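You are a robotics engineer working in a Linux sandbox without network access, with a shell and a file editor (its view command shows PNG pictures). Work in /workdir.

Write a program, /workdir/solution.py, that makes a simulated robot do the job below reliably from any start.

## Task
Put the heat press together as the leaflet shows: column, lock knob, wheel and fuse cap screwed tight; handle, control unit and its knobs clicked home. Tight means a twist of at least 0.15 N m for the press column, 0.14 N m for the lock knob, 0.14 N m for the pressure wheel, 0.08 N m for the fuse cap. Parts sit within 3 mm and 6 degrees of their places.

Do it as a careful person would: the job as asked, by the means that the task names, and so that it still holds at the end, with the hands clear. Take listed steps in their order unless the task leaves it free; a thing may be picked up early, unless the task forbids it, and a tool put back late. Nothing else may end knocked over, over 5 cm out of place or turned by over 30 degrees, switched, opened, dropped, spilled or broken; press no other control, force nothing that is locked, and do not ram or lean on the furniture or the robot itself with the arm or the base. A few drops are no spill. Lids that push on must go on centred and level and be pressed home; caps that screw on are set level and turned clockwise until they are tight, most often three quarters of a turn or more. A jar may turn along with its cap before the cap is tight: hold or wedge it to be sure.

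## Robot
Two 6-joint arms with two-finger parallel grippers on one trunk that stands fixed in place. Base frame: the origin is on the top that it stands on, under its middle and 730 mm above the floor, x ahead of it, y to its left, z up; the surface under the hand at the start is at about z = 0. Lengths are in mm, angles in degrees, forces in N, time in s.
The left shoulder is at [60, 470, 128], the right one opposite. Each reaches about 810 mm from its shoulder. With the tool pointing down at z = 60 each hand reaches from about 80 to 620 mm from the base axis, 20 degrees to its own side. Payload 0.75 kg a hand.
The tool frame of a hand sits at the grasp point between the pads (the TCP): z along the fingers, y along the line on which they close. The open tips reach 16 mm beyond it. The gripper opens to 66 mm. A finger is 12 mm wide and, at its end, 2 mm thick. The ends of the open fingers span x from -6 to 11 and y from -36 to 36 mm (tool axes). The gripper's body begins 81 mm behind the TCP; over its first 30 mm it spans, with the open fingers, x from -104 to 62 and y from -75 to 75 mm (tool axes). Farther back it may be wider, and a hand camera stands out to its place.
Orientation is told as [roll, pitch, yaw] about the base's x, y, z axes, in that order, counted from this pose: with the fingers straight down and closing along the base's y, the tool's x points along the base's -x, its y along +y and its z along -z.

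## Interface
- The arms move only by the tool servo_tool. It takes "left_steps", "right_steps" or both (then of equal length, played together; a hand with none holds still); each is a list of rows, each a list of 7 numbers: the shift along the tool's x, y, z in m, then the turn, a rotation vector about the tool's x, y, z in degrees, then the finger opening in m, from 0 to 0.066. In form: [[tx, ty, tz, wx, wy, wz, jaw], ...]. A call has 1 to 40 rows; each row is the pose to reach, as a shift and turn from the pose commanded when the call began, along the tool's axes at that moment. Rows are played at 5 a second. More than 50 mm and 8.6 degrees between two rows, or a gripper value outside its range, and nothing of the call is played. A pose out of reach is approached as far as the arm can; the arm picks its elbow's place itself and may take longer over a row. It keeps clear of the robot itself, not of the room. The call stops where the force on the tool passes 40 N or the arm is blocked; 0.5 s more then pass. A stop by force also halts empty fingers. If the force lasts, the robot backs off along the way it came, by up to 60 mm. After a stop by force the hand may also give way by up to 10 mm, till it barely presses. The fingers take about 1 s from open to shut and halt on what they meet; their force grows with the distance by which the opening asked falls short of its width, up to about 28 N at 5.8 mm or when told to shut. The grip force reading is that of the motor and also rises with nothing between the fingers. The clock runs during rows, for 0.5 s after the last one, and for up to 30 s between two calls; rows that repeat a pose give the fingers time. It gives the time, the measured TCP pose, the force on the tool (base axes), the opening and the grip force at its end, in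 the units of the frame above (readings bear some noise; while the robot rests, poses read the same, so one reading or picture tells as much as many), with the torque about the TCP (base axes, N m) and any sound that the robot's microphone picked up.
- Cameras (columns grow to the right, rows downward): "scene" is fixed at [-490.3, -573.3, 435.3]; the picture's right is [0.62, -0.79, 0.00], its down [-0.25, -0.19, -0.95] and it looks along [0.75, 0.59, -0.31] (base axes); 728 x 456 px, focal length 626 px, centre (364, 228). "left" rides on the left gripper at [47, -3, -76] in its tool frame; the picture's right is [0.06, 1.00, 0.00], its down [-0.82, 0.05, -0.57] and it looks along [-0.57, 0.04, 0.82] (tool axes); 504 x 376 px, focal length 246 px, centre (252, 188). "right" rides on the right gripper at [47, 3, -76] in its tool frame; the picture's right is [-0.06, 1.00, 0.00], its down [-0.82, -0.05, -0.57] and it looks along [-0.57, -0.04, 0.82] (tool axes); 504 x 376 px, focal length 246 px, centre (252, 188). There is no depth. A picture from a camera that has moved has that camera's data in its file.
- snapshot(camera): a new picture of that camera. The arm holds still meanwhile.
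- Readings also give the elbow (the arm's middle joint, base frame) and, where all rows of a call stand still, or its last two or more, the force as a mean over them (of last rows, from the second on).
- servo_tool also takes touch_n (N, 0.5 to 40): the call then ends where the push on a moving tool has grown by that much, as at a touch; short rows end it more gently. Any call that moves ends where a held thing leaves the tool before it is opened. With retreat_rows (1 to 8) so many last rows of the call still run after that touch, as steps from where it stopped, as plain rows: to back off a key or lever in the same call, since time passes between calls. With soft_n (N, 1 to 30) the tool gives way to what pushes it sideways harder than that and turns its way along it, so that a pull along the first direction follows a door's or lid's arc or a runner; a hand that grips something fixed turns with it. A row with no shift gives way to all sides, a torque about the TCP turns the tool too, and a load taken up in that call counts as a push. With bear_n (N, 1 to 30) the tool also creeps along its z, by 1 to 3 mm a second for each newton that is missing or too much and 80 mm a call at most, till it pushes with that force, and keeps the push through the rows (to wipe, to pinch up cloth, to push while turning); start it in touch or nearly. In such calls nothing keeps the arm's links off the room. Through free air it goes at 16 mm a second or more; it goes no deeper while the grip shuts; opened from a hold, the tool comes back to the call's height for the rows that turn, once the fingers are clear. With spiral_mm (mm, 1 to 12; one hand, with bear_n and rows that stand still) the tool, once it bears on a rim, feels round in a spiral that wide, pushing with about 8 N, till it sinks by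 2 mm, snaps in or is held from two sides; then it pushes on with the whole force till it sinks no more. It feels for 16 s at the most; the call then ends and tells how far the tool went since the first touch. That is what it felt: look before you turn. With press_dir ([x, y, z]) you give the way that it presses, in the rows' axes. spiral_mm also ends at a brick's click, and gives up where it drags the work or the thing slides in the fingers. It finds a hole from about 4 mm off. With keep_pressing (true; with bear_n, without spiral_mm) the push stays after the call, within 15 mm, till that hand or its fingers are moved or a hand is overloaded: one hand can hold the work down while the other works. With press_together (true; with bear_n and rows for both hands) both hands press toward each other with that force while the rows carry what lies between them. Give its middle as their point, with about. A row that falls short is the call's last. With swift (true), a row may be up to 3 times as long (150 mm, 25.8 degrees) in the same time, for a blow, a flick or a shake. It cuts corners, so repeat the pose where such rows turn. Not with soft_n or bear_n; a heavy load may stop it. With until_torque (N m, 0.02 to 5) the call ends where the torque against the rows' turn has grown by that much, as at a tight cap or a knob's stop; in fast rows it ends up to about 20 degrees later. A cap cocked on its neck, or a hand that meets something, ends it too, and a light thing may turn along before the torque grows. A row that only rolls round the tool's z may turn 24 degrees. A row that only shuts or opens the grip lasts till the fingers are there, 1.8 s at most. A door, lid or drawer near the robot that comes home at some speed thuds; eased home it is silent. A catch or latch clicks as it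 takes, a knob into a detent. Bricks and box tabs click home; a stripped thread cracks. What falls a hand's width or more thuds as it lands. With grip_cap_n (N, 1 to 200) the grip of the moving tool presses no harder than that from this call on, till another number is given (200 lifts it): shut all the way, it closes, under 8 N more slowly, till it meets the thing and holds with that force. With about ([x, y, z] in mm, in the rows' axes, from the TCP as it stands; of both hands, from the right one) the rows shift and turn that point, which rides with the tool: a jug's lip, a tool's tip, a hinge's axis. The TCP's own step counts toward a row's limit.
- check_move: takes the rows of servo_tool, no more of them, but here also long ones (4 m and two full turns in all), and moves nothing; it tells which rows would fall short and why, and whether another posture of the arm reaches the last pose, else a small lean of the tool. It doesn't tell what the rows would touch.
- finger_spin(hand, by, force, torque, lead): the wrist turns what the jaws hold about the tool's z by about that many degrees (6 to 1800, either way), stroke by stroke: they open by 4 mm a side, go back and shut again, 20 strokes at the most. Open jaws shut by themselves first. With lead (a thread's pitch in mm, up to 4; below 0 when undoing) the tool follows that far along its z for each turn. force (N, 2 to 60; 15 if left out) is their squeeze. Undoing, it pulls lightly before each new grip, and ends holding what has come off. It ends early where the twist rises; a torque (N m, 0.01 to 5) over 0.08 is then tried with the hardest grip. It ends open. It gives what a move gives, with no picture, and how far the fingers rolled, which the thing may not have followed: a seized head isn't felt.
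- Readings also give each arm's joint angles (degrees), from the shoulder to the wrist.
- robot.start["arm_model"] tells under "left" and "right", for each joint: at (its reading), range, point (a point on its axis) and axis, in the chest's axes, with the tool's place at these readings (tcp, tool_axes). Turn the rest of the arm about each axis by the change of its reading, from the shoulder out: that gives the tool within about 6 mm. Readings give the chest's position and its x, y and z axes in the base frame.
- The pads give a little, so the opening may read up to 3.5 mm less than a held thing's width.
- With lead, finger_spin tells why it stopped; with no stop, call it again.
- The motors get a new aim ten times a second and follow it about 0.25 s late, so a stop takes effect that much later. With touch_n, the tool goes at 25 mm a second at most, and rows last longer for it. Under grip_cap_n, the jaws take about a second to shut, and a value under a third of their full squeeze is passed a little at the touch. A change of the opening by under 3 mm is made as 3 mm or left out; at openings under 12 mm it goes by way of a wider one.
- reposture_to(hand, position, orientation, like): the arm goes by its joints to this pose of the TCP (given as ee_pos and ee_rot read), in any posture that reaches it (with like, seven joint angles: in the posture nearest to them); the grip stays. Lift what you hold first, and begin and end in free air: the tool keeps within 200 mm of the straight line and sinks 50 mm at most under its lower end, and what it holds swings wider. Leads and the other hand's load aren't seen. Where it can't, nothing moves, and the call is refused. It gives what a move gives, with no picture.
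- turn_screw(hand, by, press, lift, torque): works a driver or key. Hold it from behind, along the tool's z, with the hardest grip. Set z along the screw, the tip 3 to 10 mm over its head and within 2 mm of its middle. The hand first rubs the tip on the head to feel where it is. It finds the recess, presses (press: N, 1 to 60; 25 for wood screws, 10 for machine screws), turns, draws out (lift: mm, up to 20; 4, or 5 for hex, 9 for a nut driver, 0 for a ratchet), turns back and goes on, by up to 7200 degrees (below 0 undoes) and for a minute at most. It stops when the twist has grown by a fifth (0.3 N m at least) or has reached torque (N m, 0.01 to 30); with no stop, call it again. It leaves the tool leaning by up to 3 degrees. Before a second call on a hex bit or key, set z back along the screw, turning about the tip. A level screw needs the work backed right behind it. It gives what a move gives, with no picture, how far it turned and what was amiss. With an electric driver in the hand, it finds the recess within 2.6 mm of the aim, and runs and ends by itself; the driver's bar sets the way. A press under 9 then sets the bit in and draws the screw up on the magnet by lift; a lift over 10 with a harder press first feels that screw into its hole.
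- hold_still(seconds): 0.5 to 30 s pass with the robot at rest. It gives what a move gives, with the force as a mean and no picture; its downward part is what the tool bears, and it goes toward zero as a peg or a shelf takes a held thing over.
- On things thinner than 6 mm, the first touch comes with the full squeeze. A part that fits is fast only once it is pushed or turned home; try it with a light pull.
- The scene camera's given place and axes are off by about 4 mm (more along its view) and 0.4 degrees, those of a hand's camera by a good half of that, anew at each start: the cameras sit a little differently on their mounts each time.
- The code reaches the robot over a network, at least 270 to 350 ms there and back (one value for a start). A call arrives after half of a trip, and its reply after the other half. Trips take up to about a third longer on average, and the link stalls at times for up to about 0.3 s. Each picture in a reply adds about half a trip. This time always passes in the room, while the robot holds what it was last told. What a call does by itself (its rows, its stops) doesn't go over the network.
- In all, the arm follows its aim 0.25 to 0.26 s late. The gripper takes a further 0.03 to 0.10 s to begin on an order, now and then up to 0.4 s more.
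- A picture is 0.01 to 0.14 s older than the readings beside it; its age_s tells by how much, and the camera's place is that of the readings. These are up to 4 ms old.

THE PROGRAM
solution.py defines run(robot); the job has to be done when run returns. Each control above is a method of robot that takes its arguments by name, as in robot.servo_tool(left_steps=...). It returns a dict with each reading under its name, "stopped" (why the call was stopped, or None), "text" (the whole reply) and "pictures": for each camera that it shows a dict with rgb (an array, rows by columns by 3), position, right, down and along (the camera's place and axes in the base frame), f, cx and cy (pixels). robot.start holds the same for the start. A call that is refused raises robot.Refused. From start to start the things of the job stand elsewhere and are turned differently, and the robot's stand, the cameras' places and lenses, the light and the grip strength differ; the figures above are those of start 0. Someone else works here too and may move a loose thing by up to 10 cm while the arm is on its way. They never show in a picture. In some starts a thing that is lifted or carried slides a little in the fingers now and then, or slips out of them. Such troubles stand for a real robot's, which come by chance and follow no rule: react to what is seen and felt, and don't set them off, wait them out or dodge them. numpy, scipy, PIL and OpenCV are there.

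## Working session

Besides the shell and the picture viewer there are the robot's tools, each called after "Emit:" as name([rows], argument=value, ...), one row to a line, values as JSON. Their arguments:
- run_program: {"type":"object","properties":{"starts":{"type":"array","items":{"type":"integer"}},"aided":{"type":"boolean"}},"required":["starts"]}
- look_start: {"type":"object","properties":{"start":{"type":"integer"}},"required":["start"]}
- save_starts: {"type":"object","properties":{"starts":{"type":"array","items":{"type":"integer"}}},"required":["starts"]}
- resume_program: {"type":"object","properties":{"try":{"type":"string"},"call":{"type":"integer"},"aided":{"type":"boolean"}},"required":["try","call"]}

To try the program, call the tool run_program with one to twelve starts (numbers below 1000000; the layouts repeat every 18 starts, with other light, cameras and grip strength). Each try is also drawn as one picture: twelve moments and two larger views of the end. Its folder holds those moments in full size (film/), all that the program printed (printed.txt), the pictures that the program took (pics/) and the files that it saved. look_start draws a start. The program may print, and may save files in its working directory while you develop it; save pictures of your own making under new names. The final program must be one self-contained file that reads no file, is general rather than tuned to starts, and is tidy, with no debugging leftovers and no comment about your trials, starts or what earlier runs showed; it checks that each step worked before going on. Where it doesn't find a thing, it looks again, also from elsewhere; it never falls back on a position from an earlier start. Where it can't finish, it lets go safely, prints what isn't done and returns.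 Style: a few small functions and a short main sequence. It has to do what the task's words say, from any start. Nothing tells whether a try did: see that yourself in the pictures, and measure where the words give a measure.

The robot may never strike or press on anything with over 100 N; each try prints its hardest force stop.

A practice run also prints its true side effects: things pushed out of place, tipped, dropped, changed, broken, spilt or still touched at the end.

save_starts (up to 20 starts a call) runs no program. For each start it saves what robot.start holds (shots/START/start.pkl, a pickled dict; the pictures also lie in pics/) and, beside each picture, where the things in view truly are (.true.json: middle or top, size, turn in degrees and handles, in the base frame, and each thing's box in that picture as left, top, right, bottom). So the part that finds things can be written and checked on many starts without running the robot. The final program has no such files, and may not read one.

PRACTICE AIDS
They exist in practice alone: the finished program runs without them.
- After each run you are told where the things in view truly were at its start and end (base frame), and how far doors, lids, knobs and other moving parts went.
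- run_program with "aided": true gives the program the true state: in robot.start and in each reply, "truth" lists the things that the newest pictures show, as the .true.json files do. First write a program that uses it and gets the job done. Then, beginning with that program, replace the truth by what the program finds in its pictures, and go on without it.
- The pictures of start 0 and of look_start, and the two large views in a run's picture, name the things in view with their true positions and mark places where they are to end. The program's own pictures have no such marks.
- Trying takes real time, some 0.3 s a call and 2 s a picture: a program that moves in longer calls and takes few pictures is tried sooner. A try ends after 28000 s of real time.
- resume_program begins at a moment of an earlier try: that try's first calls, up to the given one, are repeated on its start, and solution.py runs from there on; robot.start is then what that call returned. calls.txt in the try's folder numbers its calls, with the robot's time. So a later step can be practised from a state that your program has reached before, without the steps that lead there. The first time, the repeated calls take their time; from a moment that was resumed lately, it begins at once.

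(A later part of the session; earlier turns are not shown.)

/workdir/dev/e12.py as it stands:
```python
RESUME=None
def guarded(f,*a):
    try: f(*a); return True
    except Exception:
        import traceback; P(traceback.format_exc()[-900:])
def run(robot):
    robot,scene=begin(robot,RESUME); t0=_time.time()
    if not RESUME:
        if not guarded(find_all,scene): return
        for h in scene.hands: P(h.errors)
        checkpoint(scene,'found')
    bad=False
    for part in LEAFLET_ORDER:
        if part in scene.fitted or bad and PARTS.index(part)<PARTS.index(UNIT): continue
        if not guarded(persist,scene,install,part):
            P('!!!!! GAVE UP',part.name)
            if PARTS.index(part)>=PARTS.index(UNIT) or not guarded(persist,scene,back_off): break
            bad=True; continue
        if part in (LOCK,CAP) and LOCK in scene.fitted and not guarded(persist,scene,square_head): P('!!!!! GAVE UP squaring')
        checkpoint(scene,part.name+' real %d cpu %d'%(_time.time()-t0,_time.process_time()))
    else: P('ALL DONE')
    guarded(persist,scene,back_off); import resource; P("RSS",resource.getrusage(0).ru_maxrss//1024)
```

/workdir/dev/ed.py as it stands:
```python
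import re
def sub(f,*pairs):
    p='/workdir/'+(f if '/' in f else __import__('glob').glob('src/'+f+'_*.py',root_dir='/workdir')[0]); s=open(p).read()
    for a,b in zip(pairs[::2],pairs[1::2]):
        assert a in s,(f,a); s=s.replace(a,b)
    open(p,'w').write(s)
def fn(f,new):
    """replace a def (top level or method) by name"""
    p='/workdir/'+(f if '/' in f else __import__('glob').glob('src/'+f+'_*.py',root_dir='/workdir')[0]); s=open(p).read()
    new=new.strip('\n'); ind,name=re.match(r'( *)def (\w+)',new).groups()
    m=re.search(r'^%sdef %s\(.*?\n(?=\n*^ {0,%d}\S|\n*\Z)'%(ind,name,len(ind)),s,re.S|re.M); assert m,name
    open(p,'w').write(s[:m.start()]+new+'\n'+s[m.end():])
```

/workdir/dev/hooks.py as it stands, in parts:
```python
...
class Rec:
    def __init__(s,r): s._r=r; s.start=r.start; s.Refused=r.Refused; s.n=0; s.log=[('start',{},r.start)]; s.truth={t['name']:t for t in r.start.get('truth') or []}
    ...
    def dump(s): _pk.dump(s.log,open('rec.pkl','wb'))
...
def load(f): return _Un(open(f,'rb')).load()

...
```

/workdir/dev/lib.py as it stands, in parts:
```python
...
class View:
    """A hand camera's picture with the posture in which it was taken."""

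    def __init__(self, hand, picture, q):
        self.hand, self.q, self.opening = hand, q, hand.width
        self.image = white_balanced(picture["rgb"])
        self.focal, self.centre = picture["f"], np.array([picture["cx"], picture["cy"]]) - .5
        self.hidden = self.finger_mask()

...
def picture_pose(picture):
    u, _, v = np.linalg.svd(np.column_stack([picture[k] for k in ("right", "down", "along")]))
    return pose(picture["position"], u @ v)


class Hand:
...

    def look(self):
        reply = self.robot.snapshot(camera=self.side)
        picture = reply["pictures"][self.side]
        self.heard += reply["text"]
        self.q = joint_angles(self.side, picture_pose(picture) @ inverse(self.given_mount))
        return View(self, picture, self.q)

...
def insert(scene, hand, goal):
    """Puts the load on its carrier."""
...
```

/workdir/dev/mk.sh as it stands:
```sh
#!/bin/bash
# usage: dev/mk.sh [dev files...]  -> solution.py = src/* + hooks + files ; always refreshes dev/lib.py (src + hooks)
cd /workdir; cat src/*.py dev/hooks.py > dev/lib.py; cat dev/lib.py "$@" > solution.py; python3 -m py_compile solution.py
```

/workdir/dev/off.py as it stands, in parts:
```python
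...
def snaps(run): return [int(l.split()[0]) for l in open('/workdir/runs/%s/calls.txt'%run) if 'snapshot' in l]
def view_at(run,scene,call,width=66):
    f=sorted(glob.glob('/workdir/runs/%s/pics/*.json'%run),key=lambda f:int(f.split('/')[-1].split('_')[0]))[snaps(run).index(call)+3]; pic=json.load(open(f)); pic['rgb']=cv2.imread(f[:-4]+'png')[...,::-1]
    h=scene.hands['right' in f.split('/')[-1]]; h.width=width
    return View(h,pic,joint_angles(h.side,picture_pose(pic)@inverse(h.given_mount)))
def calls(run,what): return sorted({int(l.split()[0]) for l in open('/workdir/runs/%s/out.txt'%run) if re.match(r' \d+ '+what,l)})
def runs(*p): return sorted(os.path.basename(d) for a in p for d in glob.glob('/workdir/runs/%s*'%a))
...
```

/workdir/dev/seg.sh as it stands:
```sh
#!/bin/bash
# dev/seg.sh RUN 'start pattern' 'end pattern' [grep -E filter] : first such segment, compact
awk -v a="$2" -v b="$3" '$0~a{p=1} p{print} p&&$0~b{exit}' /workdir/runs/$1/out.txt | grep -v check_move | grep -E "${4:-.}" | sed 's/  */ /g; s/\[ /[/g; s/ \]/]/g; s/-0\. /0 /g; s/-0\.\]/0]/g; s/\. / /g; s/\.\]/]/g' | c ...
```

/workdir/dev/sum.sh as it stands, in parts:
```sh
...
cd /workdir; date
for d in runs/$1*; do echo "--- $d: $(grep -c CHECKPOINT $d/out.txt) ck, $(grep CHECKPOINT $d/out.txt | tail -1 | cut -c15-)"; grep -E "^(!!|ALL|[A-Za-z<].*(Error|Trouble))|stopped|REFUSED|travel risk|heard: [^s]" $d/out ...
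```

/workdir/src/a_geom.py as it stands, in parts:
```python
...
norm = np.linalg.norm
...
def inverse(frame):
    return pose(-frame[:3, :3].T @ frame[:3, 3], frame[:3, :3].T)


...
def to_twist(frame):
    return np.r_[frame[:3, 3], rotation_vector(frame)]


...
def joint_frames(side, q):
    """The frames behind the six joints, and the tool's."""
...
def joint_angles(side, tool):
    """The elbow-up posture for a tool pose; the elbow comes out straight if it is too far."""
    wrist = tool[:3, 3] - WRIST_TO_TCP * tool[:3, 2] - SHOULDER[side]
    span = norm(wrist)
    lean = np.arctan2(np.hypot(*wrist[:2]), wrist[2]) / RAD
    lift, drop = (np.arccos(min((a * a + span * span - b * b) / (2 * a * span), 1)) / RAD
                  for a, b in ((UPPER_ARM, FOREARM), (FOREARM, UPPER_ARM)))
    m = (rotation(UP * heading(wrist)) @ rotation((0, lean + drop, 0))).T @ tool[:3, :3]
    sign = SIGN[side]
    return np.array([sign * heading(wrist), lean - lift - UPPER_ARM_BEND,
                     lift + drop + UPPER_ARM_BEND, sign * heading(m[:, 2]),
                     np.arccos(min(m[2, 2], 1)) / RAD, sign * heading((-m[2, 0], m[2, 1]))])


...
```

```bash
cd /workdir && cat dev/plays.py; python3 dev/plays.py 036_start37 475 483; python3 dev/plays.py 036_start37 586 594;  python3 dev/plays.py 034_start19 494 501; python3 - <<'E'
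import sys; sys.path.insert(0,'/workdir/dev')
from off import *
for run,c in (('036_start42',747),('036_start37',589),('036_start37',478),('034_start19',496)):
    sc=load('runs/%s/ck/%d.pkl'%(run,c-1))[0]; v=view_at(run,sc,c); print(run,c,v.q-v.hand.q,v.hand.q,v.hand.command-v.hand.q)
E
```

```text
import sys; sys.path.insert(0,'/workdir/dev')
from lib import *
import glob
A=np.loadtxt(sorted(glob.glob('/workdir/runs/%s*/plays.txt'%sys.argv[1]))[0],ndmin=2)
for a,b in zip(A,A[1:]):
    if int(sys.argv[2])<=b[0]<=int(sys.argv[3]):
        s='right' if b[1]>0 else 'left'; p=lambda q:joint_frames(s,q)[-1][:3,3]
        print(int(b[0]),'dq',(b[15:21]-a[15:21])[:5],'c-q',(b[9:15]-b[15:21])[:5],'dp',(p(b[15:21])-p(a[15:21])).round(1),'F',b[21:24],'q3 %.0f'%b[17])
475 dq [-0.01  1.18  0.57  0.07 -1.65] c-q [-0.17 -1.28  1.39  0.35 -1.06] dp [  0.4  -0.5 -15.2] F [ 0.1 -5.2  3.3] q3 39
476 dq [-0.03  0.01 -0.88 -0.07  1.38] c-q [ 0.03 -1.69  0.46 -0.01 -0.92] dp [0.2 0.7 3.4] F [-1.4 17.3 -0.7] q3 38
477 dq [ 0.01  0.25  0.49  0.22 -0.52] c-q [-0.01 -0.33 -0.91 -0.22  0.52] dp [-0.6  0.7 -5.5] F [-0.5 -5.5  2.6] q3 39
479 dq [ 0.04  0.08 -1.62 -0.47  1.4 ] c-q [ 0.09 -1.34  0.21  0.26 -0.79] dp [ 0.5 -1.6  7.8] F [-1.8 19.8 -1. ] q3 37
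480 dq [-0.01 -1.08 -2.98 -0.53  4.73] c-q [ 0.01 -3.01 -1.32 -0.04  0.18] dp [ 0.3  1.8 25.1] F [ 0.5 -1.2 -6.4] q3 34
482 dq [-44.74 -67.5   77.    -5.16  -9.93] c-q [-0.52 -2.13 -0.1   0.32  0.12] dp [276.6 431.3 153.6] F [ 6.7 -6.2 -0.9] q3 111
586 dq [-0.    1.24  0.82 -0.37 -1.65] c-q [ 0.   -0.57 -0.15 -0.48 -0.35] dp [  0.8   0.2 -17.6] F [-0.8  4.1  4. ] q3 43
587 dq [-0.04  0.71  1.07 -0.12 -1.97] c-q [ 0.04 -0.44 -0.08 -0.42 -0.33] dp [  0.7  -0.2 -12.2] F [0.  1.7 3.6] q3 44
588 dq [ 0.01  0.12  0.14 -0.02 -0.26] c-q [-0.01 -0.37 -0.55  0.02  0.26] dp [-0.1  0.  -1.9] F [-0.3  1.8  2.4] q3 44
590 dq [ 0.01  0.12 -1.09 -0.01  0.57] c-q [ 0.1  -1.42 -0.18 -0.06 -0.02] dp [ 0.5 -2.2  5.3] F [-2.8  8.6 -0.6] q3 43
591 dq [ 0.02 -1.28 -2.86  0.09  4.74] c-q [-0.02 -3.1  -0.84  0.2  -0.08] dp [-0.5  1.1 26.5] F [ 0.5 -1.3 -6.5] q3 40
593 dq [-25.99 -53.15  58.11   3.87  -5.13] c-q [ 0.01 -2.43  0.89 -0.02 -0.86] dp [138.9 301.3 152.3] F [  7.2 -11.3   0.8] q3 98
494 dq [-0.02  0.07  0.12 -0.49 -0.74] c-q [ 0.02 -1.74 -0.53  0.   -0.04] dp [ 1.7 -1.3 -0.2] F [  1.6 -15.9   0.3] q3 42
495 dq [ 0.02 -0.2   0.35  0.11 -0.14] c-q [-0.02 -2.97 -0.77 -0.11  0.14] dp [-0.5  0.5  0.2] F [  3.1 -23.9  -4.4] q3 42
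497 dq [ 0.07 -0.27 -0.44 -0.23  0.18] c-q [-0.05 -1.16 -0.71  0.04  0.21] dp [-0.2 -1.6  6.1] F [  1.3 -10.6   1. ] q3 42
498 dq [ 0.08 -1.7  -1.87 -0.71  4.03] c-q [-0.07 -2.75 -1.7   0.16  0.55] dp [-0.2  1.8 25.9] F [ 2.1 -8.6 -6.7] q3 40
500 dq [-45.41 -66.47  73.6   -2.47  -6.94] c-q [-0.31 -1.25 -0.59 -0.4  -0.46] dp [272.5 432.3 153.9] F [ 8.2 -7.5  1.3] q3 113
036_start42 747 [ 0.05  0.18 -0.33  0.02  0.03  0.02] [69.35 43.87 60.8   0.08 75.64 -4.77] [ 0.01 -0.32 -0.28  0.03 -0.15  0.  ]
036_start37 589 [ 0.11  0.36 -0.86 -0.07  0.55  0.08] [76.03 56.97 44.14 -1.52 40.22  2.51] [-0.01 -0.37 -0.55  0.02  0.26 -0.03]
036_start37 478 [ 0.13  0.43 -0.99 -0.2   0.61  0.27] [84.71 60.07 38.97  5.58 43.36 -8.48] [-0.01 -0.33 -0.91 -0.22  0.52  0.12]
034_start19 496 [ 0.02  0.25 -0.73 -0.19  0.39  0.11] [84.84 58.77 42.17  4.73 40.46 -8.18] [-0.02 -2.97 -0.77 -0.11  0.14 -0.08]
```

```bash
cd /workdir; cat > /tmp/m.py <<'E'
import sys; sys.path.insert(0,'/workdir/dev')
from off import *
for run in runs('036'):
    D={'left':[],'right':[]}
    fs=sorted(glob.glob('runs/%s/pics/*.json'%run),key=lambda f:int(f.split('/')[-1].split('_')[0]))[3:]
    for c,f in zip(snaps(run),fs):
        sc=load('runs/%s/ck/%d.pkl'%(run,c-1))[0]; pic=json.load(open(f)); h=sc.hands['right' in f.split('/')[-1]]
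        A=joint_frames(h.side,h.q)[-1]; B=picture_pose(pic)@inverse(h.given_mount)
        D[h.side].append((A,to_twist(inverse(A)@B),c))
    for s,v in D.items():
        t=np.array([x[1] for x in v]); R=np.array([x[0][:3,:3] for x in v])
        M=np.vstack([np.c_[np.eye(3),r.T] for r in R]); 
        x=np.linalg.lstsq(M,t[:,:3].ravel(),rcond=None)[0]; res=(t[:,:3].ravel()-M@x).reshape(-1,3)
        print(run,s,len(v),'median',np.median(t,0),'mad',1.48*np.median(np.abs(t-np.median(t,0)),0),'base',x[3:])
E
python3 /tmp/m.py; cat runs/036_start37/pics/000_left.json | head -c 600
```

```text
036_start36 left 143 median [ 0.18  0.59 -0.1  -0.06 -0.02  0.03] mad [0.26 0.38 0.21 0.06 0.04 0.04] base [ 0.59 -0.36  0.58]
036_start36 right 73 median [ 0.09 -0.48  0.13  0.02  0.02  0.04] mad [0.37 0.33 0.26 0.05 0.04 0.03] base [0.36 0.45 0.51]
036_start37 left 140 median [-0.5  -0.74 -0.02  0.02 -0.    0.02] mad [0.58 0.5  0.19 0.04 0.05 0.03] base [-0.99  0.09  0.96]
036_start37 right 62 median [-0.06  0.55 -0.3   0.03 -0.04  0.01] mad [0.69 0.46 0.35 0.05 0.04 0.04] base [-0.25 -0.8   0.83]
036_start39 left 49 median [-0.54 -0.91 -0.04 -0.04 -0.1   0.01] mad [0.63 0.35 0.23 0.04 0.05 0.03] base [-0.96 -0.13  0.7 ]
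036_start39 right 55 median [-0.26  0.65 -0.29  0.01  0.07 -0.03] mad [0.44 0.41 0.3  0.04 0.05 0.04] base [-0.32 -0.91  0.82]
036_start40 left 130 median [ 0.49 -0.11 -0.15 -0.   -0.06 -0.05] mad [0.46 0.27 0.18 0.05 0.04 0.03] base [0.33 0.53 0.55]
036_start40 right 73 median [-0.29  0.19  0.15  0.01 -0.07 -0.03] mad [0.47 0.4  0.26 0.06 0.04 0.03] base [-0.45  0.48  0.55]
036_start41 left 109 median [ 0.1  -0.56 -0.23 -0.09 -0.02  0.01] mad [0.33 0.52 0.24 0.06 0.05 0.04] base [-0.21  0.65  0.77]
036_start41 right 95 median [-0.16  0.66  0.17 -0.06  0.11  0.01] mad [0.36 0.34 0.22 0.05 0.05 0.04] base [-0.66 -0.15  0.74]
036_start42 left 173 median [-0.98 -0.29  0.14  0.   -0.06 -0.03] mad [0.76 0.35 0.16 0.04 0.05 0.04] base [-0.7  -0.67  0.83]
036_start42 right 72 median [ 0.42  0.38  0.12 -0.08  0.01  0.03] mad [0.44 0.48 0.18 0.07 0.04 0.03] base [ 0.39 -0.81  0.91]
036_start44 left 129 median [ 0.26 -0.34  0.1   0.03  0.01 -0.03] mad [0.47 0.59 0.24 0.05 0.04 0.04] base [-0.15  1.03  0.9 ]
036_start44 right 198 median [-0.3   0.5  -0.05 -0.08 -0.01  0.  ] mad [0.41 0.41 0.35 0.06 0.05 0.04] base [-0.98  0.17  0.89]
036_start47 left 171 median [ 0.57 -0.01  0.2   0.1   0.04 -0.01] mad [0.61 0.37 0.33 0.06 0.06 0.04] base [0.56 0.36 0.57]
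036_start47 right 82 median [-0.22  0.1  -0.09 -0.02 -0.03 -0.04] mad [0.59 0.31 0.26 0.06 0.05 0.05] base [-0.23  0.69  0.58]
{"position": [234.5, 306.5, 428.2], "right": [-0.0599, 0.9982, 0.0063], "down": [0.8197, 0.0455, 0.5709], "along": [0.5695, 0.0393, -0.821], "f": 246.4, "cx": 252.0, "cy": 188.0, "age_s": 0.085}
```

```bash
cd /workdir && cat > /tmp/m.py <<'E'
import sys; sys.path.insert(0,'/workdir/dev')
from off import *
import pickle
ALL={}
for run in runs('036'):
    D={'left':[],'right':[]}
    fs=sorted(glob.glob('runs/%s/pics/*.json'%run),key=lambda f:int(f.split('/')[-1].split('_')[0]))[3:]
    for c,f in zip(snaps(run),fs):
        sc=load('runs/%s/ck/%d.pkl'%(run,c-1))[0]; pic=json.load(open(f)); h=sc.hands['right' in f.split('/')[-1]]
        D[h.side].append((c,h.q,np.array(h.angles),picture_pose(pic),h.given_mount,h.command))
    ALL[run]=D
pickle.dump(ALL,open('/tmp/m.pkl','wb'))
E
python3 /tmp/m.py; cat > /tmp/m2.py <<'E'
import sys; sys.path.insert(0,'/workdir/dev')
from off import *
import pickle
ALL=pickle.load(open('/tmp/m.pkl','rb'))
mad=lambda t:1.48*np.median(np.abs(t-np.median(t,0)),0)
print(ALL['036_start37']['left'][5][1:3],ALL['036_start37']['right'][9][1:3])
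for run,D in list(ALL.items())[1:6]:
  for s,v in D.items():
    A=np.array([joint_frames(s,x[1])[-1] for x in v]); B=np.array([x[3]@inverse(x[4]) for x in v]); J=np.array([joint_frames(s,x[2][[0,1,3,4,5,6]])[-1] for x in v])
    t=np.array([to_twist(inverse(a)@b) for a,b in zip(A,B)]); M=np.vstack([np.c_[np.eye(3),a[:3,:3].T] for a in A])
    x=np.linalg.lstsq(M,t[:,:3].ravel(),rcond=None)[0]; res=(t[:,:3].ravel()-M@x).reshape(-1,3)
    print(run,s,x,'res',mad(res),'| read-joints',np.median((A-J)[:,:3,3],0),mad((A-J)[:,:3,3]))
E
python3 /tmp/m2.py
```

```text
(array([ 75.04,  21.48,  62.82,  -0.02, 111.5 ,  -0.06]), array([ 75.1,  21.5,   0. ,  62.9,   0. , 111.5,  -0.1])) (array([ 74.3 ,  37.17,  52.22, -19.51,  69.5 , -55.42]), array([ 74.3,  37.2,   0. ,  52.2, -19.5,  69.6, -55.5]))
036_start37 left [-0.98 -0.07  0.94 -0.99  0.09  0.96] res [0.15 0.15 0.16] | read-joints [ 0.06 -0.09  0.14] [0.24 0.25 0.24]
036_start37 right [-0.4   0.67  0.6  -0.25 -0.8   0.83] res [0.16 0.14 0.14] | read-joints [-0.06  0.03  0.03] [0.23 0.18 0.34]
036_start39 left [-0.98 -0.23  0.68 -0.96 -0.13  0.7 ] res [0.16 0.15 0.13] | read-joints [0.07 0.   0.1 ] [0.24 0.24 0.25]
036_start39 right [-0.79  1.05  0.58 -0.32 -0.91  0.82] res [0.17 0.17 0.22] | read-joints [0.1  0.06 0.2 ] [0.22 0.2  0.18]
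036_start40 left [ 0.37 -0.57  0.42  0.33  0.53  0.55] res [0.18 0.15 0.19] | read-joints [0.01 0.   0.12] [0.22 0.23 0.25]
036_start40 right [-0.37 -0.29  0.61 -0.45  0.48  0.55] res [0.19 0.14 0.16] | read-joints [0.01 0.04 0.06] [0.22 0.31 0.28]
036_start41 left [-0.38 -0.7   0.52 -0.21  0.65  0.77] res [0.18 0.16 0.22] | read-joints [ 0.02 -0.01  0.11] [0.21 0.24 0.29]
036_start41 right [-0.5   0.27  0.91 -0.66 -0.15  0.74] res [0.18 0.18 0.22] | read-joints [0.07 0.05 0.06] [0.27 0.24 0.28]
036_start42 left [-0.79  0.44  0.96 -0.7  -0.67  0.83] res [0.15 0.17 0.18] | read-joints [ 0.06 -0.02  0.11] [0.23 0.25 0.29]
036_start42 right [ 0.11  1.    1.02  0.39 -0.81  0.91] res [0.16 0.13 0.15] | read-joints [ 0.03 -0.04  0.09] [0.22 0.29 0.34]
```

```bash
cd /workdir; python3 - <<'E'
import sys; sys.path.insert(0,'dev')
from ed import *
fn('e','''
    def look(self):
        reply = self.robot.snapshot(camera=self.side)
        self.heard += reply["text"]
        return View(self, reply["pictures"][self.side])
''')
sub('d','''    def __init__(self, hand, picture, q):
        self.hand, self.q, self.opening = hand, q, hand.width''','''    def __init__(self, hand, picture):
        self.hand, self.q, self.opening = hand, hand.q, hand.width''')
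sub('a','np.arccos(min((a * a + span * span - b * b) / (2 * a * span), 1))','np.arccos(np.clip((a * a + span * span - b * b) / (2 * a * span), -1, 1))')
sub('dev/off.py','return View(h,pic,joint_angles(h.side,picture_pose(pic)@inverse(h.given_mount)))','''v=View(h,pic)
    if run<'037' and OLDQ: v.q=joint_angles(h.side,picture_pose(pic)@inverse(h.given_mount))
    return v
OLDQ=[1]''')
E
cat >> /tmp/m2.py <<'E'
    n=norm(res,axis=1); print('    tails',np.percentile(n,[90,97]),[(v[i][0],n[i].round(1)) for i in np.argsort(-n)[:3]])
E
python3 /tmp/m2.py | grep tails; dev/mk.sh dev/e12.py; dev/seg.sh 036_start42 '##### lower' 'CHECKPOINT' 'platen|peck|grasp|seated|dipp' 170 | cut -c1-170 | head -42
```

```text
    tails [0.4 0.5] [(436, np.float64(1.5)), (288, np.float64(0.6)), (1144, np.float64(0.5))]
    tails [0.38 0.49] [(24, np.float64(0.7)), (931, np.float64(0.6)), (858, np.float64(0.5))]
    tails [0.41 0.45] [(347, np.float64(0.5)), (103, np.float64(0.5)), (13, np.float64(0.4))]
    tails [0.46 0.56] [(365, np.float64(0.7)), (505, np.float64(0.6)), (36, np.float64(0.5))]
    tails [0.41 0.5 ] [(346, np.float64(0.9)), (442, np.float64(0.9)), (1338, np.float64(0.7))]
    tails [0.41 0.48] [(1176, np.float64(0.6)), (991, np.float64(0.5)), (988, np.float64(0.5))]
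    tails [0.47 0.63] [(422, np.float64(1.0)), (370, np.float64(0.7)), (308, np.float64(0.7))]
    tails [0.45 0.49] [(1246, np.float64(0.5)), (38, np.float64(0.5)), (750, np.float64(0.5))]
    tails [0.47 0.59] [(431, np.float64(1.3)), (544, np.float64(0.7)), (563, np.float64(0.6))]
    tails [0.38 0.46] [(1236, np.float64(0.5)), (1066, np.float64(0.5)), (1265, np.float64(0.5))]
##### lower platen left cost 5 lean 0 True
 239 see lower platen q0.93 n316 d[0.3 -0.1 -0.3 0 -0.2 -0.1] err [-0.1 0.1 -0.4] tilt 0/0.1
 245 see lower platen q0.94 n373 d[-0.1 -0.3 0 -0.1 -0.2 -0.1] err [-0.2 0.1 -0.4] tilt 0/0.2
 at grasp [0.05 1.12 0.47 -0.47 0.43 -0.45]
 248 load lower platen q0.95 n351 d[0 -0.3 0.1 -0.5 -0.4 -0.4] err [-0.5 -0.5 -0.3] tilt 0/0.5
 254 load lower platen q0.95 n353 d[-0.1 0 0.1 0.2 -0.2 -0.1] err [1.2 0.3 0.8] tilt 1/0.3
 267 load lower platen q0.88 n348 d[-0.5 0.1 0.1 0 1.4 0.1] err [0.9 1.3 0.3] tilt 4/2.7
 dipped to 4.2/2.5 [0.02 0.87 2.65]
 269 load lower platen q0.91 n349 d[0.1 0 0.1 0.2 -0.8 0] err [1.1 1.5 0] tilt 1/0.7
 peck 0 stuck at 0.8 [0.35 0.54 0.35] [2.2 -3.5 4.7]
 273 see lower platen q0.51 n247 d[1.2 -1.5 7.4 0.3 0 0.1] err [-0.3 0.2 6.1] tilt 0/0.7
 275 see lower platen q0.92 n502 d[-0.2 1 -4.6 -1.8 -0.4 0] err [-0.1 0 4.2] tilt 0/1.6
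 seated? True [0.72 -1.03 4.59 -1.28 -1.01 -0.26] lower platen [290.0, 157.0, 50.0] yaw -96.0 tilt 0 z [40.0, 59.0] TRUE miss [0.6 0.5 -0.3]
!!!!! TROUBLE 275 the lower platen does not sit in its place
 282 locate lower platen: 0.31 s0.35 q0.89 (290 157) U-96 | 0.17 s0.29 q0.60 (314 154) L-6 | 0.16 s0.28 q0.58 (332 204) U174
 282 see lower platen q0.92 n432 d[-1.2 -0.2 -3 -2 1.7 0.2] err [0 0.8 1.4] tilt 0/3.3
 282 see lower platen q0.90 n438 d[0.5 0.9 -0.6 0.4 -0.4 -0.1] err [0.5 0.4 0.7] tilt 0/2.9
##### lower platen left cost 13 lean 0 True
 284 see lower platen q0.92 n311 d[-0.1 1 -0.4 1.3 -0.7 -0.2] err [0.8 0.3 0.2] tilt 0/1.8
 290 see lower platen q0.85 n368 d[-0.5 0.3 0.1 1 -0.1 0] err [0.8 0.4 0.2] tilt 0/1.2
 at grasp [-2.09 0.34 -0.08 0.83 -0.09 0.15]
 293 load lower platen q0.89 n344 d[-0.5 0.1 0 1.5 1.1 0] err [0.3 -0.9 0.5] tilt 0/1.0
 299 load lower platen q0.89 n346 d[-0.2 0 0.1 0.2 0 0] err [1 -0.2 1.1] tilt 1/0.3
 304 load lower platen q0.92 n345 d[-0.6 0 0.1 -0.2 1.5 -0.2] err [0.7 0.3 0.9] tilt 2/2.3
 dipped to 3.5/2.5 [-0.21 0.16 2.27]
 306 load lower platen q0.89 n347 d[-0.3 -0.1 0.1 -0.2 0.3 -0.1] err [1 0.1 0.1] tilt 0/0.2
 peck 0 stuck at 0.6 [0.22 -0.4 0.49] [3.5 -5.8 3.4]
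 310 see lower platen q0.51 n250 d[0.1 -1.6 7.3 0.1 -0.4 0.1] err [0 0.3 6] tilt 0/0.2
 312 see lower platen q0.68 n551 d[1 2.2 0.3 -0.2 -0.3 0.2] err [0.3 0.1 4.9] tilt 0/0.5
 seated? True [1.48 -0.29 5.29 0 -0.54 0.07] lower platen [290.0, 157.0, 50.0] yaw -96.0 tilt 0 z [40.0, 59.0] TRUE miss [0.6 0.5 -0.3]
!!!!! TROUBLE 312 the lower platen does not sit in its place
 319 locate lower platen: 0.29 s0.35 q0.82 (290 157) U-96 | 0.17 s0.29 q0.59 (312 154) L-6 | 0.17 s0.26 q0.65 (254 162) L-6
 319 see lower platen q0.93 n438 d[-1.9 -1.4 -3.9 -3.1 0.9 -0.1] err [-0.3 1.7 1.2] tilt 0/3.1
 319 see lower platen q0.90 n431 d[0.4 0.5 -0.3 0.3 -0.3 0] err [0 1.4 0.8] tilt 0/2.8
##### lower platen left cost 11 lean 0 True
 321 see lower platen q0.91 n313 d[-0.2 1 -0.6 1.2 -0.6 -0.2] err [0.3 1.3 0.2] tilt 0/1.8
 326 see lower platen q0.87 n373 d[-0.3 0.4 0 0.9 -0.2 0] err [0.4 1.3 0.2] tilt 0/1.3
 at grasp [-1.46 -0.83 -0.56 0.9 0.37 0.11]
 329 load lower platen q0.93 n345 d[-0.5 0.3 0 1.7 1.2 0.3] err [-0.6 1.1 0.5] tilt 0/0.6
 335 load lower platen q0.97 n348 d[-0.3 -0.1 0.1 0.2 -0.1 -0.1] err [0.3 0.9 0.5] tilt 1/0.5
 343 load lower platen q0.90 n345 d[-0.5 0 0.1 -0.2 0.8 -0.2] err [0.7 2 1] tilt 2/2.1
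 dipped to 3.6/2.5 [-0.1 0.03 2.39]
```

```bash
cd /workdir && dev/seg.sh 036_start47 '##### lower' 'peck 3' 'platen|peck|grasp|seated|dipp|base' 130; dev/seg.sh 036_start47 'TROUBLE 448' 'peck 1' 'platen|peck|grasp|seated|dipp|stopp' 130; python3 dev/mont.py $(ls runs/036_start47/o/*load_platen.jpg | sed -n '3,6p') -c 2
```

```text
##### lower platen left cost 303 lean 40 True
 298 see lower platen q0.88 n550 d[-0.3 0.2 0.9 0 -0.3 0.1] err [-7 1.2 -0.4] tilt 0/0.2
 305 see lower platen q0.77 n599 d[-0.1 -0.2 0.6 0 -0.1 0] err [-7 1.2 -0.3] tilt 0/0.2
 at grasp [0.34 -0.75 0.38 0.36 0.58 0.37]
 308 load lower platen q0.67 n562 d[0.4 0.3 -0.3 0.5 -1.2 0.1] err [-6.6 2 0.1] tilt 1/0.4
 310 see base q0.91 n200 d[0.5 0.4 -0.1 0.1 0.2 0] err [-8.1 0.2 -0.4] tilt 0/0.2
 312 load lower platen q0.77 n570 d[0.7 0 0.4 0 0.2 0] err [-8.1 0.6 1.6] tilt 3/1.9
 312 see base q0.99 n166 d[0 0.1 -0.1 -0.4 0.1 -0.1] err [-8.1 0.3 -0.4] tilt 0/0.2
 325 load lower platen q0.68 n653 d[1.7 0 0 -0.5 -6.3 0.1] err [-8.5 -0.4 1.1] tilt 4/4.8
 dipped to 10.9/2.5 [5.69 0.61 8.15]
 peck 0 stuck at 10.5 [5.7 0.58 8.15] [-3.1 10.6 5.5]
 328 load lower platen q0.70 n657 d[0.1 0 -0.2 -0.1 0.1 -0.1] err [-8.9 0.3 1.4] tilt 4/4.0
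 328 see base q0.97 n224 d[0.1 0 0.1 -0.4 0.2 0] err [-8.1 0.3 -0.5] tilt 0/0.2
 341 load lower platen q0.53 n649 d[1.1 -0.2 -1.7 0.4 -4 -0.3] err [-9.3 0.5 -0.5] tilt 3/2.4
 dipped to 8.1/4.5 [5.22 0 7.53]
 peck 1 stuck at 8.1 [4.78 -0.44 7.53] [-2.7 13.8 4.2]
 344 load lower platen q0.53 n645 d[0 -0.2 0.3 0.4 -0.4 -0.3] err [-8.8 0.2 -0.8] tilt 2/1.9
 344 see base q0.96 n323 d[-0.2 0 0.3 -0.4 0.2 -0.1] err [-8.1 0.3 -0.5] tilt 0/0.2
 357 load lower platen q0.45 n653 d[0.2 0 0.1 0.2 0.1 -0.1] err [-10 0.4 -1] tilt 1/2.1
 dipped to 9.1/2.1 [5.44 0.47 7.9]
 peck 2 stuck at 9.1 [5.52 1.28 7.9] [-1.9 3.8 5.2]
 360 load lower platen q0.48 n646 d[0.1 0.1 0.2 -0.1 -0.4 0.1] err [-8.6 0.4 -0.8] tilt 1/2.4
 360 see base q0.97 n315 d[0 0.2 0 -0.4 0.1 0] err [-8.1 0.4 -0.5] tilt 0/0.2
 373 load lower platen q0.55 n647 d[0 0.1 0.2 -0.1 -0.4 0] err [-9.6 0.9 -0.7] tilt 2/2.5
 dipped to 9.5/3.1 [5.96 0.71 8.33]
 peck 3 stuck at 9.5 [6.6 -0.15 8.33] [-2.3 3.6 3.5]
!!!!! TROUBLE 448 the lower platen does not go into its place
 451 load lower platen q0.74 n656 d[0.3 -0.1 0.1 0.1 0.1 0] err [-7.3 -0.2 0.5] tilt 1/0.3
 [462 servo_tool t=908.6] stopped in row 9 (left hand): the force on the tool passed its limit at 41 N (the readings are from afte
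 465 load lower platen q0.76 n650 d[0 0.1 0 0 0 0] err [-7.5 -0.1 0.1] tilt 0/0.3
 dipped to 12.4/-4.0 [8.57 -4.4 12.42]
 472 locate lower platen: 0.54 s0.65 q0.83 (220 400) U87 | 0.18 s0.35 q0.52 (219 401) U-93 | 0.16 s0.23 q0.69 (182 404) L177
 472 see lower platen q0.89 n336 d[0.9 0.4 0 0 0 0.1] err [-7.3 -0.2 -0.5] tilt 0/0.0
 472 see lower platen q0.83 n439 d[0.4 0.1 0.3 0 0 -0.1] err [-7.3 0 -0.5] tilt 0/0.0
##### lower platen left cost 58 lean 20 True
 481 see lower platen q0.91 n525 d[0.7 0.1 0.5 0.3 0.2 0.2] err [-7.3 0.2 -0.4] tilt 0/0.1
 487 see lower platen q0.89 n410 d[-0.3 0 -0.5 0.3 0.2 -0.1] err [-7.3 0.1 -0.5] tilt 0/0.3
 at grasp [1.29 -0.36 0.25 0.57 0.66 0.35]
 490 load lower platen q0.92 n385 d[0.5 0.5 0.1 0.3 -1.3 0.2] err [-7.9 0.7 -0.4] tilt 1/1.5
 492 load lower platen q0.94 n386 d[0.1 0 0.1 0.1 0.2 -0.2] err [-7.7 0.1 0.3] tilt 3/1.4
 506 load lower platen q0.85 n389 d[0.6 0 0.1 -0.1 -1.9 0.1] err [-8.6 0.9 0] tilt 0/1.2
 dipped to 9.6/2.5 [4.23 2.52 9.03]
 peck 0 stuck at 9.6 [4.21 2.53 9.05] [-5.9 10.2 11.4]
 509 load lower platen q0.91 n389 d[0 0 0 0 0 0] err [-8.9 0.6 1.2] tilt 1/0.5
 522 load lower platen q0.84 n412 d[2.1 0 0.4 -0.4 -8.7 -0.1] err [-8.5 0.1 0.4] tilt 7/7.1
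 dipped to 8.8/3.6 [0.7 0.22 4.47]
 peck 1 stuck at 8.8 [0.24 -0.18 4.49] [-2.1 5 4]
```

View /workdir/view/m.png

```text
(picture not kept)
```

```bash
cd /workdir; for s in 36 37 44 47; do echo == $s; awk '/CHECKPOINT spacer/{p=1} p&&/check_move/{print} /##### lower/{print; exit}' runs/036_start$s/out.txt | sed 's/.*t=None\] //; s/hand would fall short//; s/(1 is at the shoulder)//; s/the arm would meet the robot.s//' | cut -c1-110 | uniq -c | head -14; done; grep -h "joint 6 at its end" runs/036_start39/out.txt | head -1
```

```text
== 36
      1 left : row 8, 9, 10 (row 8: joint 6 at its end ; short by 3.0 mm and 103.0 degrees; no clear posture reaches t
      1 left : row 2, 3 (row 2:  body; short by 4.0 mm and 0.0 degrees; no clear posture reaches the last pose from he
      1 left : row 8, 9, 10 (row 8: joint 6 at its end ; short by 3.0 mm and 111.0 degrees; no clear posture reaches t
      1 left : row 3, 4 (row 3:  body; short by 4.0 mm and 0.0 degrees; no clear posture reaches the last pose from he
      1 left : row 8, 9, 10 (row 8: joint 6 at its end ; short by 2.0 mm and 94.0 degrees; no clear posture reaches th
      1 left : row 4 (row 4:  body; short by 6.0 mm and 0.0 degrees; no clear posture reaches the last pose from here;
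      1 left : row 2, 3, 4 (row 2:  body; short by 4.0 mm and 3.0 degrees; no clear posture reaches the last pose from
      3 every row is in reach
      1 left : row 8, 9, 10, 11 (row 8:  body; short by 5.0 mm and 268.0 degrees; no clear posture reaches the last po
      1 right : row 8, 9, 10 (row 8: joint 6 at its end ; short by 21.0 mm and 68.0 degrees; another posture of the ar
      1 left : row 8, 9, 10, 11 (row 8:  body; short by 4.0 mm and 250.0 degrees; no clear posture reaches the last po
      1 ##### lower platen left cost 532 lean 30 True
== 37
      1 left : row 5, 6 (row 5:  body; short by 9.0 mm and 0.0 degrees; no clear posture reaches the last pose from he
      1 left : row 5, 6 (row 5:  body; short by 11.0 mm and 0.0 degrees; no clear posture reaches the last pose from h
      1 left : row 5, 6 (row 5:  body; short by 7.0 mm and 0.0 degrees; no clear posture reaches the last pose from he
      1 left : row 5, 6 (row 5:  body; short by 10.0 mm and 0.0 degrees; no clear posture reaches the last pose from h
      1 left : row 5, 6 (row 5:  body; short by 9.0 mm and 0.0 degrees; no clear posture reaches the last pose from he
      1 left : row 5, 6 (row 5:  body; short by 10.0 mm and 0.0 degrees; no clear posture reaches the last pose from h
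      1 left : row 5, 6 (row 5:  body; short by 6.0 mm and 0.0 degrees; no clear posture reaches the last pose from he
      1 left : row 5, 6 (row 5:  body; short by 10.0 mm and 0.0 degrees; no clear posture reaches the last pose from h
      1 left : row 5, 6 (row 5:  body; short by 4.0 mm and 0.0 degrees; no clear posture reaches the last pose from he
      1 left : row 6, 7 (row 6:  body; short by 4.0 mm and 0.0 degrees; no clear posture reaches the last pose from he
      1 left : row 6, 7 (row 6:  body; short by 5.0 mm and 0.0 degrees; no clear posture reaches the last pose from he
      1 left : row 5, 6 (row 5:  body; short by 7.0 mm and 0.0 degrees; no clear posture reaches the last pose from he
      1 left : row 5, 6 (row 5:  body; short by 11.0 mm and 0.0 degrees; no clear posture reaches the last pose from h
      1 left : row 6, 7 (row 6:  body; short by 14.0 mm and 0.0 degrees; no clear posture reaches the last pose from h
== 44
      1 left : row 8, 9, 10 (row 8: joint 6 at its end ; short by 3.0 mm and 109.0 degrees; no clear posture reaches t
      1 left : row 3 (row 3:  body; short by 21.0 mm and 0.0 degrees; no clear posture reaches the last pose from here
      1 left : row 8, 9, 10 (row 8: joint 6 at its end ; short by 4.0 mm and 116.0 degrees; no clear posture reaches t
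      1 left : row 3, 4 (row 3:  body; short by 15.0 mm and 0.0 degrees; no clear posture reaches the last pose from h
      1 left : row 8, 9, 10 (row 8: joint 6 at its end ; short by 3.0 mm and 101.0 degrees; no clear posture reaches t
      1 left : row 3 (row 3:  body; short by 12.0 mm and 0.0 degrees; no clear posture reaches the last pose from here
      1 left : row 8, 9, 10 (row 8: joint 6 at its end ; short by 4.0 mm and 121.0 degrees; no clear posture reaches t
      1 left : row 2, 3, 4 (row 2:  body; short by 7.0 mm and 3.0 degrees; no clear posture reaches the last pose from
      1 left : row 8, 9, 10 (row 8: joint 6 at its end ; short by 3.0 mm and 127.0 degrees; another posture of the arm
      1 every row is in reach
      1 left : row 2, 3, 4 (row 2:  body; short by 13.0 mm and 7.0 degrees; no clear posture reaches the last pose fro
      1 left : row 8, 9, 10, 11, 12, 13, 14 (row 8: joint 6 at its end ; short by 28.0 mm and 165.0 degrees; another p
      1 left : row 9, 10, 11 (row 9:  body; short by 4.0 mm and 256.0 degrees; no clear posture reaches the last pose 
      1 left : row 4 (row 4:  body; short by 6.0 mm and 0.0 degrees; no clear posture reaches the last pose from here;
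== 47
      1 left : row 8, 9, 10, 11 (row 8: joint 6 at its end ; short by 4.0 mm and 136.0 degrees; no clear posture reach
      1 left : row 2, 3, 4 (row 2:  body; short by 7.0 mm and 4.0 degrees; no clear posture reaches the last pose from
      1 left : row 8, 9, 10, 11 (row 8: joint 6 at its end ; short by 4.0 mm and 142.0 degrees; no clear posture reach
      1 left : row 2, 3, 4 (row 2:  body; short by 6.0 mm and 3.0 degrees; no clear posture reaches the last pose from
      1 left : row 8, 9, 10, 11 (row 8: joint 6 at its end ; short by 3.0 mm and 130.0 degrees; no clear posture reach
      1 left : row 2, 3, 4 (row 2:  body; short by 8.0 mm and 4.0 degrees; no clear posture reaches the last pose from
      1 left : row 8, 9, 10, 11 (row 8: joint 6 at its end ; short by 4.0 mm and 147.0 degrees; no clear posture reach
      1 left : row 2, 3, 4 (row 2:  body; short by 5.0 mm and 3.0 degrees; no clear posture reaches the last pose from
      1 left : row 8, 9, 10, 11 (row 8: joint 6 at its end ; short by 2.0 mm and 123.0 degrees; no clear posture reach
      1 left : row 2, 3, 4 (row 2:  body; short by 9.0 mm and 5.0 degrees; no clear posture reaches the last pose from
      1 left : row 3, 4 (row 3:  body; short by 17.0 mm and 1.0 degrees; no clear posture reaches the last pose from h
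      1 left : row 8, 9, 10, 11 (row 8: joint 6 at its end ; short by 3.0 mm and 150.0 degrees; no clear posture reach
      1 left : row 8, 9, 10, 11 (row 8:  body; short by 4.0 mm and 252.0 degrees; no clear posture reaches the last po
      1 left : row 4, 5 (row 4:  body; short by 14.0 mm and 0.0 degrees; no clear posture reaches the last pose from h
   [136 check_move t=None] left hand would fall short: row 8, 9, 10 (row 8: joint 6 at its end (1 is at the shoulder); short by 6.0 mm and 43.0 degrees; another posture of the arm reaches the last pose)
```

```bash
cd /workdir
dev/seg.sh 036_start41 'CHECKPOINT handle rod' 'CHECKPOINT handle grip' 'locate|####|risk|TROUBLE|dipped|peck' 130;  dev/seg.sh 036_start36 '##### fuse ' 'CHECKPOINT' '####|push|press|home|stopp|peck' 90 | paste - - | cut -c1-170
```

```text
 792 locate handle grip: 0.66 s0.82 q0.80 (160 -358) L-140 | 0.52 s0.82 q0.63 (160 -358) L40 | 0.28 s0.35 q0.80 (160 -355) L-138
##### handle grip right cost 263 lean 100 [148.57 -94.79 13.42]
 travel risk 1336.3731908840052 1336.3731908840052
!!!!! TROUBLE 815 the right hand has no free way
 822 locate handle grip: 0.55 s0.77 q0.72 (160 -358) L-140 | 0.46 s0.77 q0.60 (160 -358) L40 | 0.25 s0.35 q0.70 (161 -357) L-139
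##### handle grip right cost 316 lean 100 [148.57 -94.79 13.42]
 travel risk 10896.512788499807 10896.512788499807
!!!!! TROUBLE 857 the right hand has no free way
 864 locate handle grip: 0.55 s0.78 q0.70 (162 -358) L-140 | 0.45 s0.78 q0.58 (162 -358) L40 | 0.24 s0.35 q0.68 (161 -358) L-139
##### handle grip right cost 371 lean 100 [148.57 -94.79 13.42]
 travel risk 9647.239521964664 8323.86841791564
!!!!! TROUBLE 890 the right hand has no free way
 897 locate handle grip: 0.60 s0.83 q0.73 (162 -358) L-140 | 0.48 s0.83 q0.57 (162 -358) L40 | 0.25 s0.35 q0.71 (161 -358) L-139
##### handle grip right cost 418 lean 90 True
 travel risk 119.42842201744025 72.765
 dipped to 11.5/13.0 [0.74 0.17 11.54]
 peck 0 stuck at 1.2 [0.38 0.13 2.24] [-10.7 -7.8 5.2]
##### fuse right cost 84 lean 40 True	 peck 0 stuck at 1.0 [0.78 -0.35 25.52] [9.3 14.3 1.9]
 push [0 0 -4] [-1.1 2.8 7.2] [-0.28 -1.26 13.85]	 push [0.28 0.66 -4] [-1.8 -0.3 8.3] [-0.38 -1.26 13.75]
 push [0.53 1.25 -7] [1.7 8.9 11.3] [-0.27 -1.37 12.55]	 push [0.75 1.77 -7] [3.1 10.1 14.5] [-0.35 -1.26 12.55]
 push [0.92 2.18 -10] [-6 -1.2 12.6] [-0.46 -2.6 11.66]	 push [1.34 3.19 -10] [3.9 12.6 17.3] [-0.57 -2.78 8.88]
 push [1.74 4 -10] [-4 0.1 14.6] [-0.58 -2.78 8.58]	 push [2.08 4 -13] [-2.8 6 18.1] [-0.03 -3.14 6.74]
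 push [2.37 4 -13] [-12.3 -7 15.1] [0 -3.24 6.44]	 push [2.62 4 -16] [1.2 15.3 21.6] [0.26 -4.23 3.69]
 push [2.99 4 -16] [-3.8 11.6 22.9] [0.27 -4.62 2.8]	 push [3.36 4 -16] [-4.1 13.1 25.3] [0.35 -4.63 2.69]
 push [3.67 4 -19] [-14.6 3.3 23] [0.31 -4.72 2.59]	 push [3.96 4 -22] [-5.2 19.3 30.8] [0.19 -4.66 2.47]
 [1066 servo_tool t=2293.0] stopped in row 5 (right hand): the force on the tool passed it	 press left lean 0
 push [0 0 -4] [-0.3 -1 4.5] [0.3 1.49 24.69]	 push [0.16 -0.32 -4] [0.3 -0.9 3.8] [0.38 1.04 20.28]
 push [0.21 -0.46 -4] [1.9 0.3 5.1] [1.71 0.95 16.76]	 push [-0.02 -0.38 -4] [5 -2.3 9.3] [2.56 1.71 14.54]
 push [-0.27 -0.36 -4] [5.8 -3.1 11.5] [3.2 2.25 12.92]	 push [-0.52 -0.39 -4] [7.3 -1.1 12.9] [3.19 2.44 12.62]
 push [-0.71 -0.47 -7] [1.8 5.1 10] [2.95 2.74 12.12]	 push [-0.79 -0.63 -10] [10.1 -3.1 17.9] [3.38 3.38 10.51]
 push [-0.84 -0.86 -10] [9.8 -0.6 18.9] [3.49 3.38 10.31]	 push [-0.91 -1.04 -13] [4 6.6 17.6] [3.49 3.44 10.2]
 push [-0.96 -1.21 -16] [8.8 5 21.9] [3.49 3.54 10.1]	 push [-0.99 -1.38 -19] [12.6 1.3 29] [3.71 3.62 9.7]
 push [-1.05 -1.51 -22] [6.6 6.9 25.5] [3.78 3.78 9.2]	 push [-1.08 -1.65 -25] [12 3.3 33.8] [3.88 3.78 8.8]
 [1092 servo_tool t=2344.3] stopped in row 5 (left hand): the force on the tool passed its	 push [0 0 -4] [0.6 -1.5 3.6] [-0.02 2.55 26.2]
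 push [0.37 -0.62 -4] [-0.1 -0.7 4.2] [0.85 1.84 22.48]	 push [0.42 -0.84 -4] [0.4 -1 4.2] [1.26 0.98 18.78]
 push [0.25 -0.77 -4] [4.8 -5.4 14.4] [2.11 0.78 18.07]	 push [-0.08 -0.54 -4] [4.2 -2.8 15.5] [2.13 0.76 17.97]
 push [-0.37 -0.34 -7] [2.1 1.6 14] [2.03 0.75 17.96]	 push [-0.6 -0.18 -10] [0.5 3 15.1] [1.91 0.93 17.87]
 home False 16.822893662568717	!!!!! TROUBLE 1105 the fuse does not go home
 press left lean 0	 push [0 0 -4] [1.5 -1.9 3.8] [-0.77 0.92 26.17]
 push [0.28 -0.33 -4] [0.8 -0.4 4.5] [-0.67 0.65 22.36]	 push [0.46 -0.54 -4] [0.8 -0.9 3.9] [-0.28 0.21 18.55]
 push [0.48 -0.55 -4] [1.5 -2.2 14.2] [0.25 0.09 17.75]	 push [0.37 -0.45 -4] [2.7 -3.4 16.5] [0.49 0.17 17.65]
 push [0.24 -0.35 -7] [1.7 -1.2 15.4] [0.66 0.26 17.53]	 push [0.12 -0.27 -10] [3.8 -4.3 17.1] [0.98 0.56 17.03]
 push [-0.01 -0.22 -13] [3.7 -2.7 16.8] [0.16 1.45 14.63]	 push [0.17 -0.51 -13] [1.8 1.9 17.2] [0.43 1.54 13.62]
 push [0.28 -0.74 -13] [2.5 0.7 17.6] [0.85 1.23 12.41]	 push [0.25 -0.81 -13] [2.2 1.2 16.9] [1.14 1.35 11.21]
 push [0.18 -0.85 -13] [3.1 0.5 18.6] [0.83 1.53 10.31]	 push [0.21 -0.97 -13] [2.8 0.9 18.3] [1.03 1.73 9.5]
 push [0.22 -1.09 -13] [0.1 3.5 16.7] [0.78 1.63 8]	 push [0.27 -1.2 -13] [1.3 2.1 19.2] [0.78 1.62 7.6]
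 push [0.3 -1.3 -16] [2.6 2.4 18.9] [0.92 1.66 5.39]	 push [0.31 -1.36 -16] [4.2 1.1 18.4] [0.8 1.82 2.18]
 push [0.36 -1.48 -16] [3 1.3 27.1] [0.7 1.91 1.98]	 push [0.44 -1.61 -19] [1.2 3.2 29.5] [0.8 1.89 1.98]
 push [0.48 -1.7 -22] [1.6 4.1 30.2] [0.82 1.89 1.98]	 push [0.51 -1.78 -25] [4 0.8 35.8] [0.82 1.89 1.98]
 [1134 servo_tool t=2425.4] stopped in row 5 (left hand): the force on the tool passed its	 push [0 0 -4] [0.7 -1 4.3] [-0.84 1.21 25.27]
 push [0.34 -0.41 -4] [0.1 0.4 4.8] [-0.55 0.56 20.26]	 push [0.47 -0.57 -4] [-0.3 -1.1 4.4] [-0.27 0.01 15.95]
 push [0.45 -0.52 -4] [1.5 -1.9 4.3] [0.02 -0.03 11.94]	 push [0.38 -0.43 -4] [0.3 -1.4 3.7] [-0.09 0.33 8.02]
 push [0.38 -0.46 -4] [0.8 -0.6 4.2] [-0.29 0.19 4.62]	 push [0.41 -0.47 -4] [0.1 -0.6 10.7] [0.02 0.04 2.01]
 push [0.35 -0.41 -4] [1.6 -0.8 16.8] [0.24 0.02 2]	 push [0.25 -0.32 -7] [3.3 -2.8 16.4] [0.3 0.05 2]
 push [0.16 -0.24 -10] [2.8 -3.5 20.6] [0.3 0.05 2]	 home False 1.0682481938148953
```

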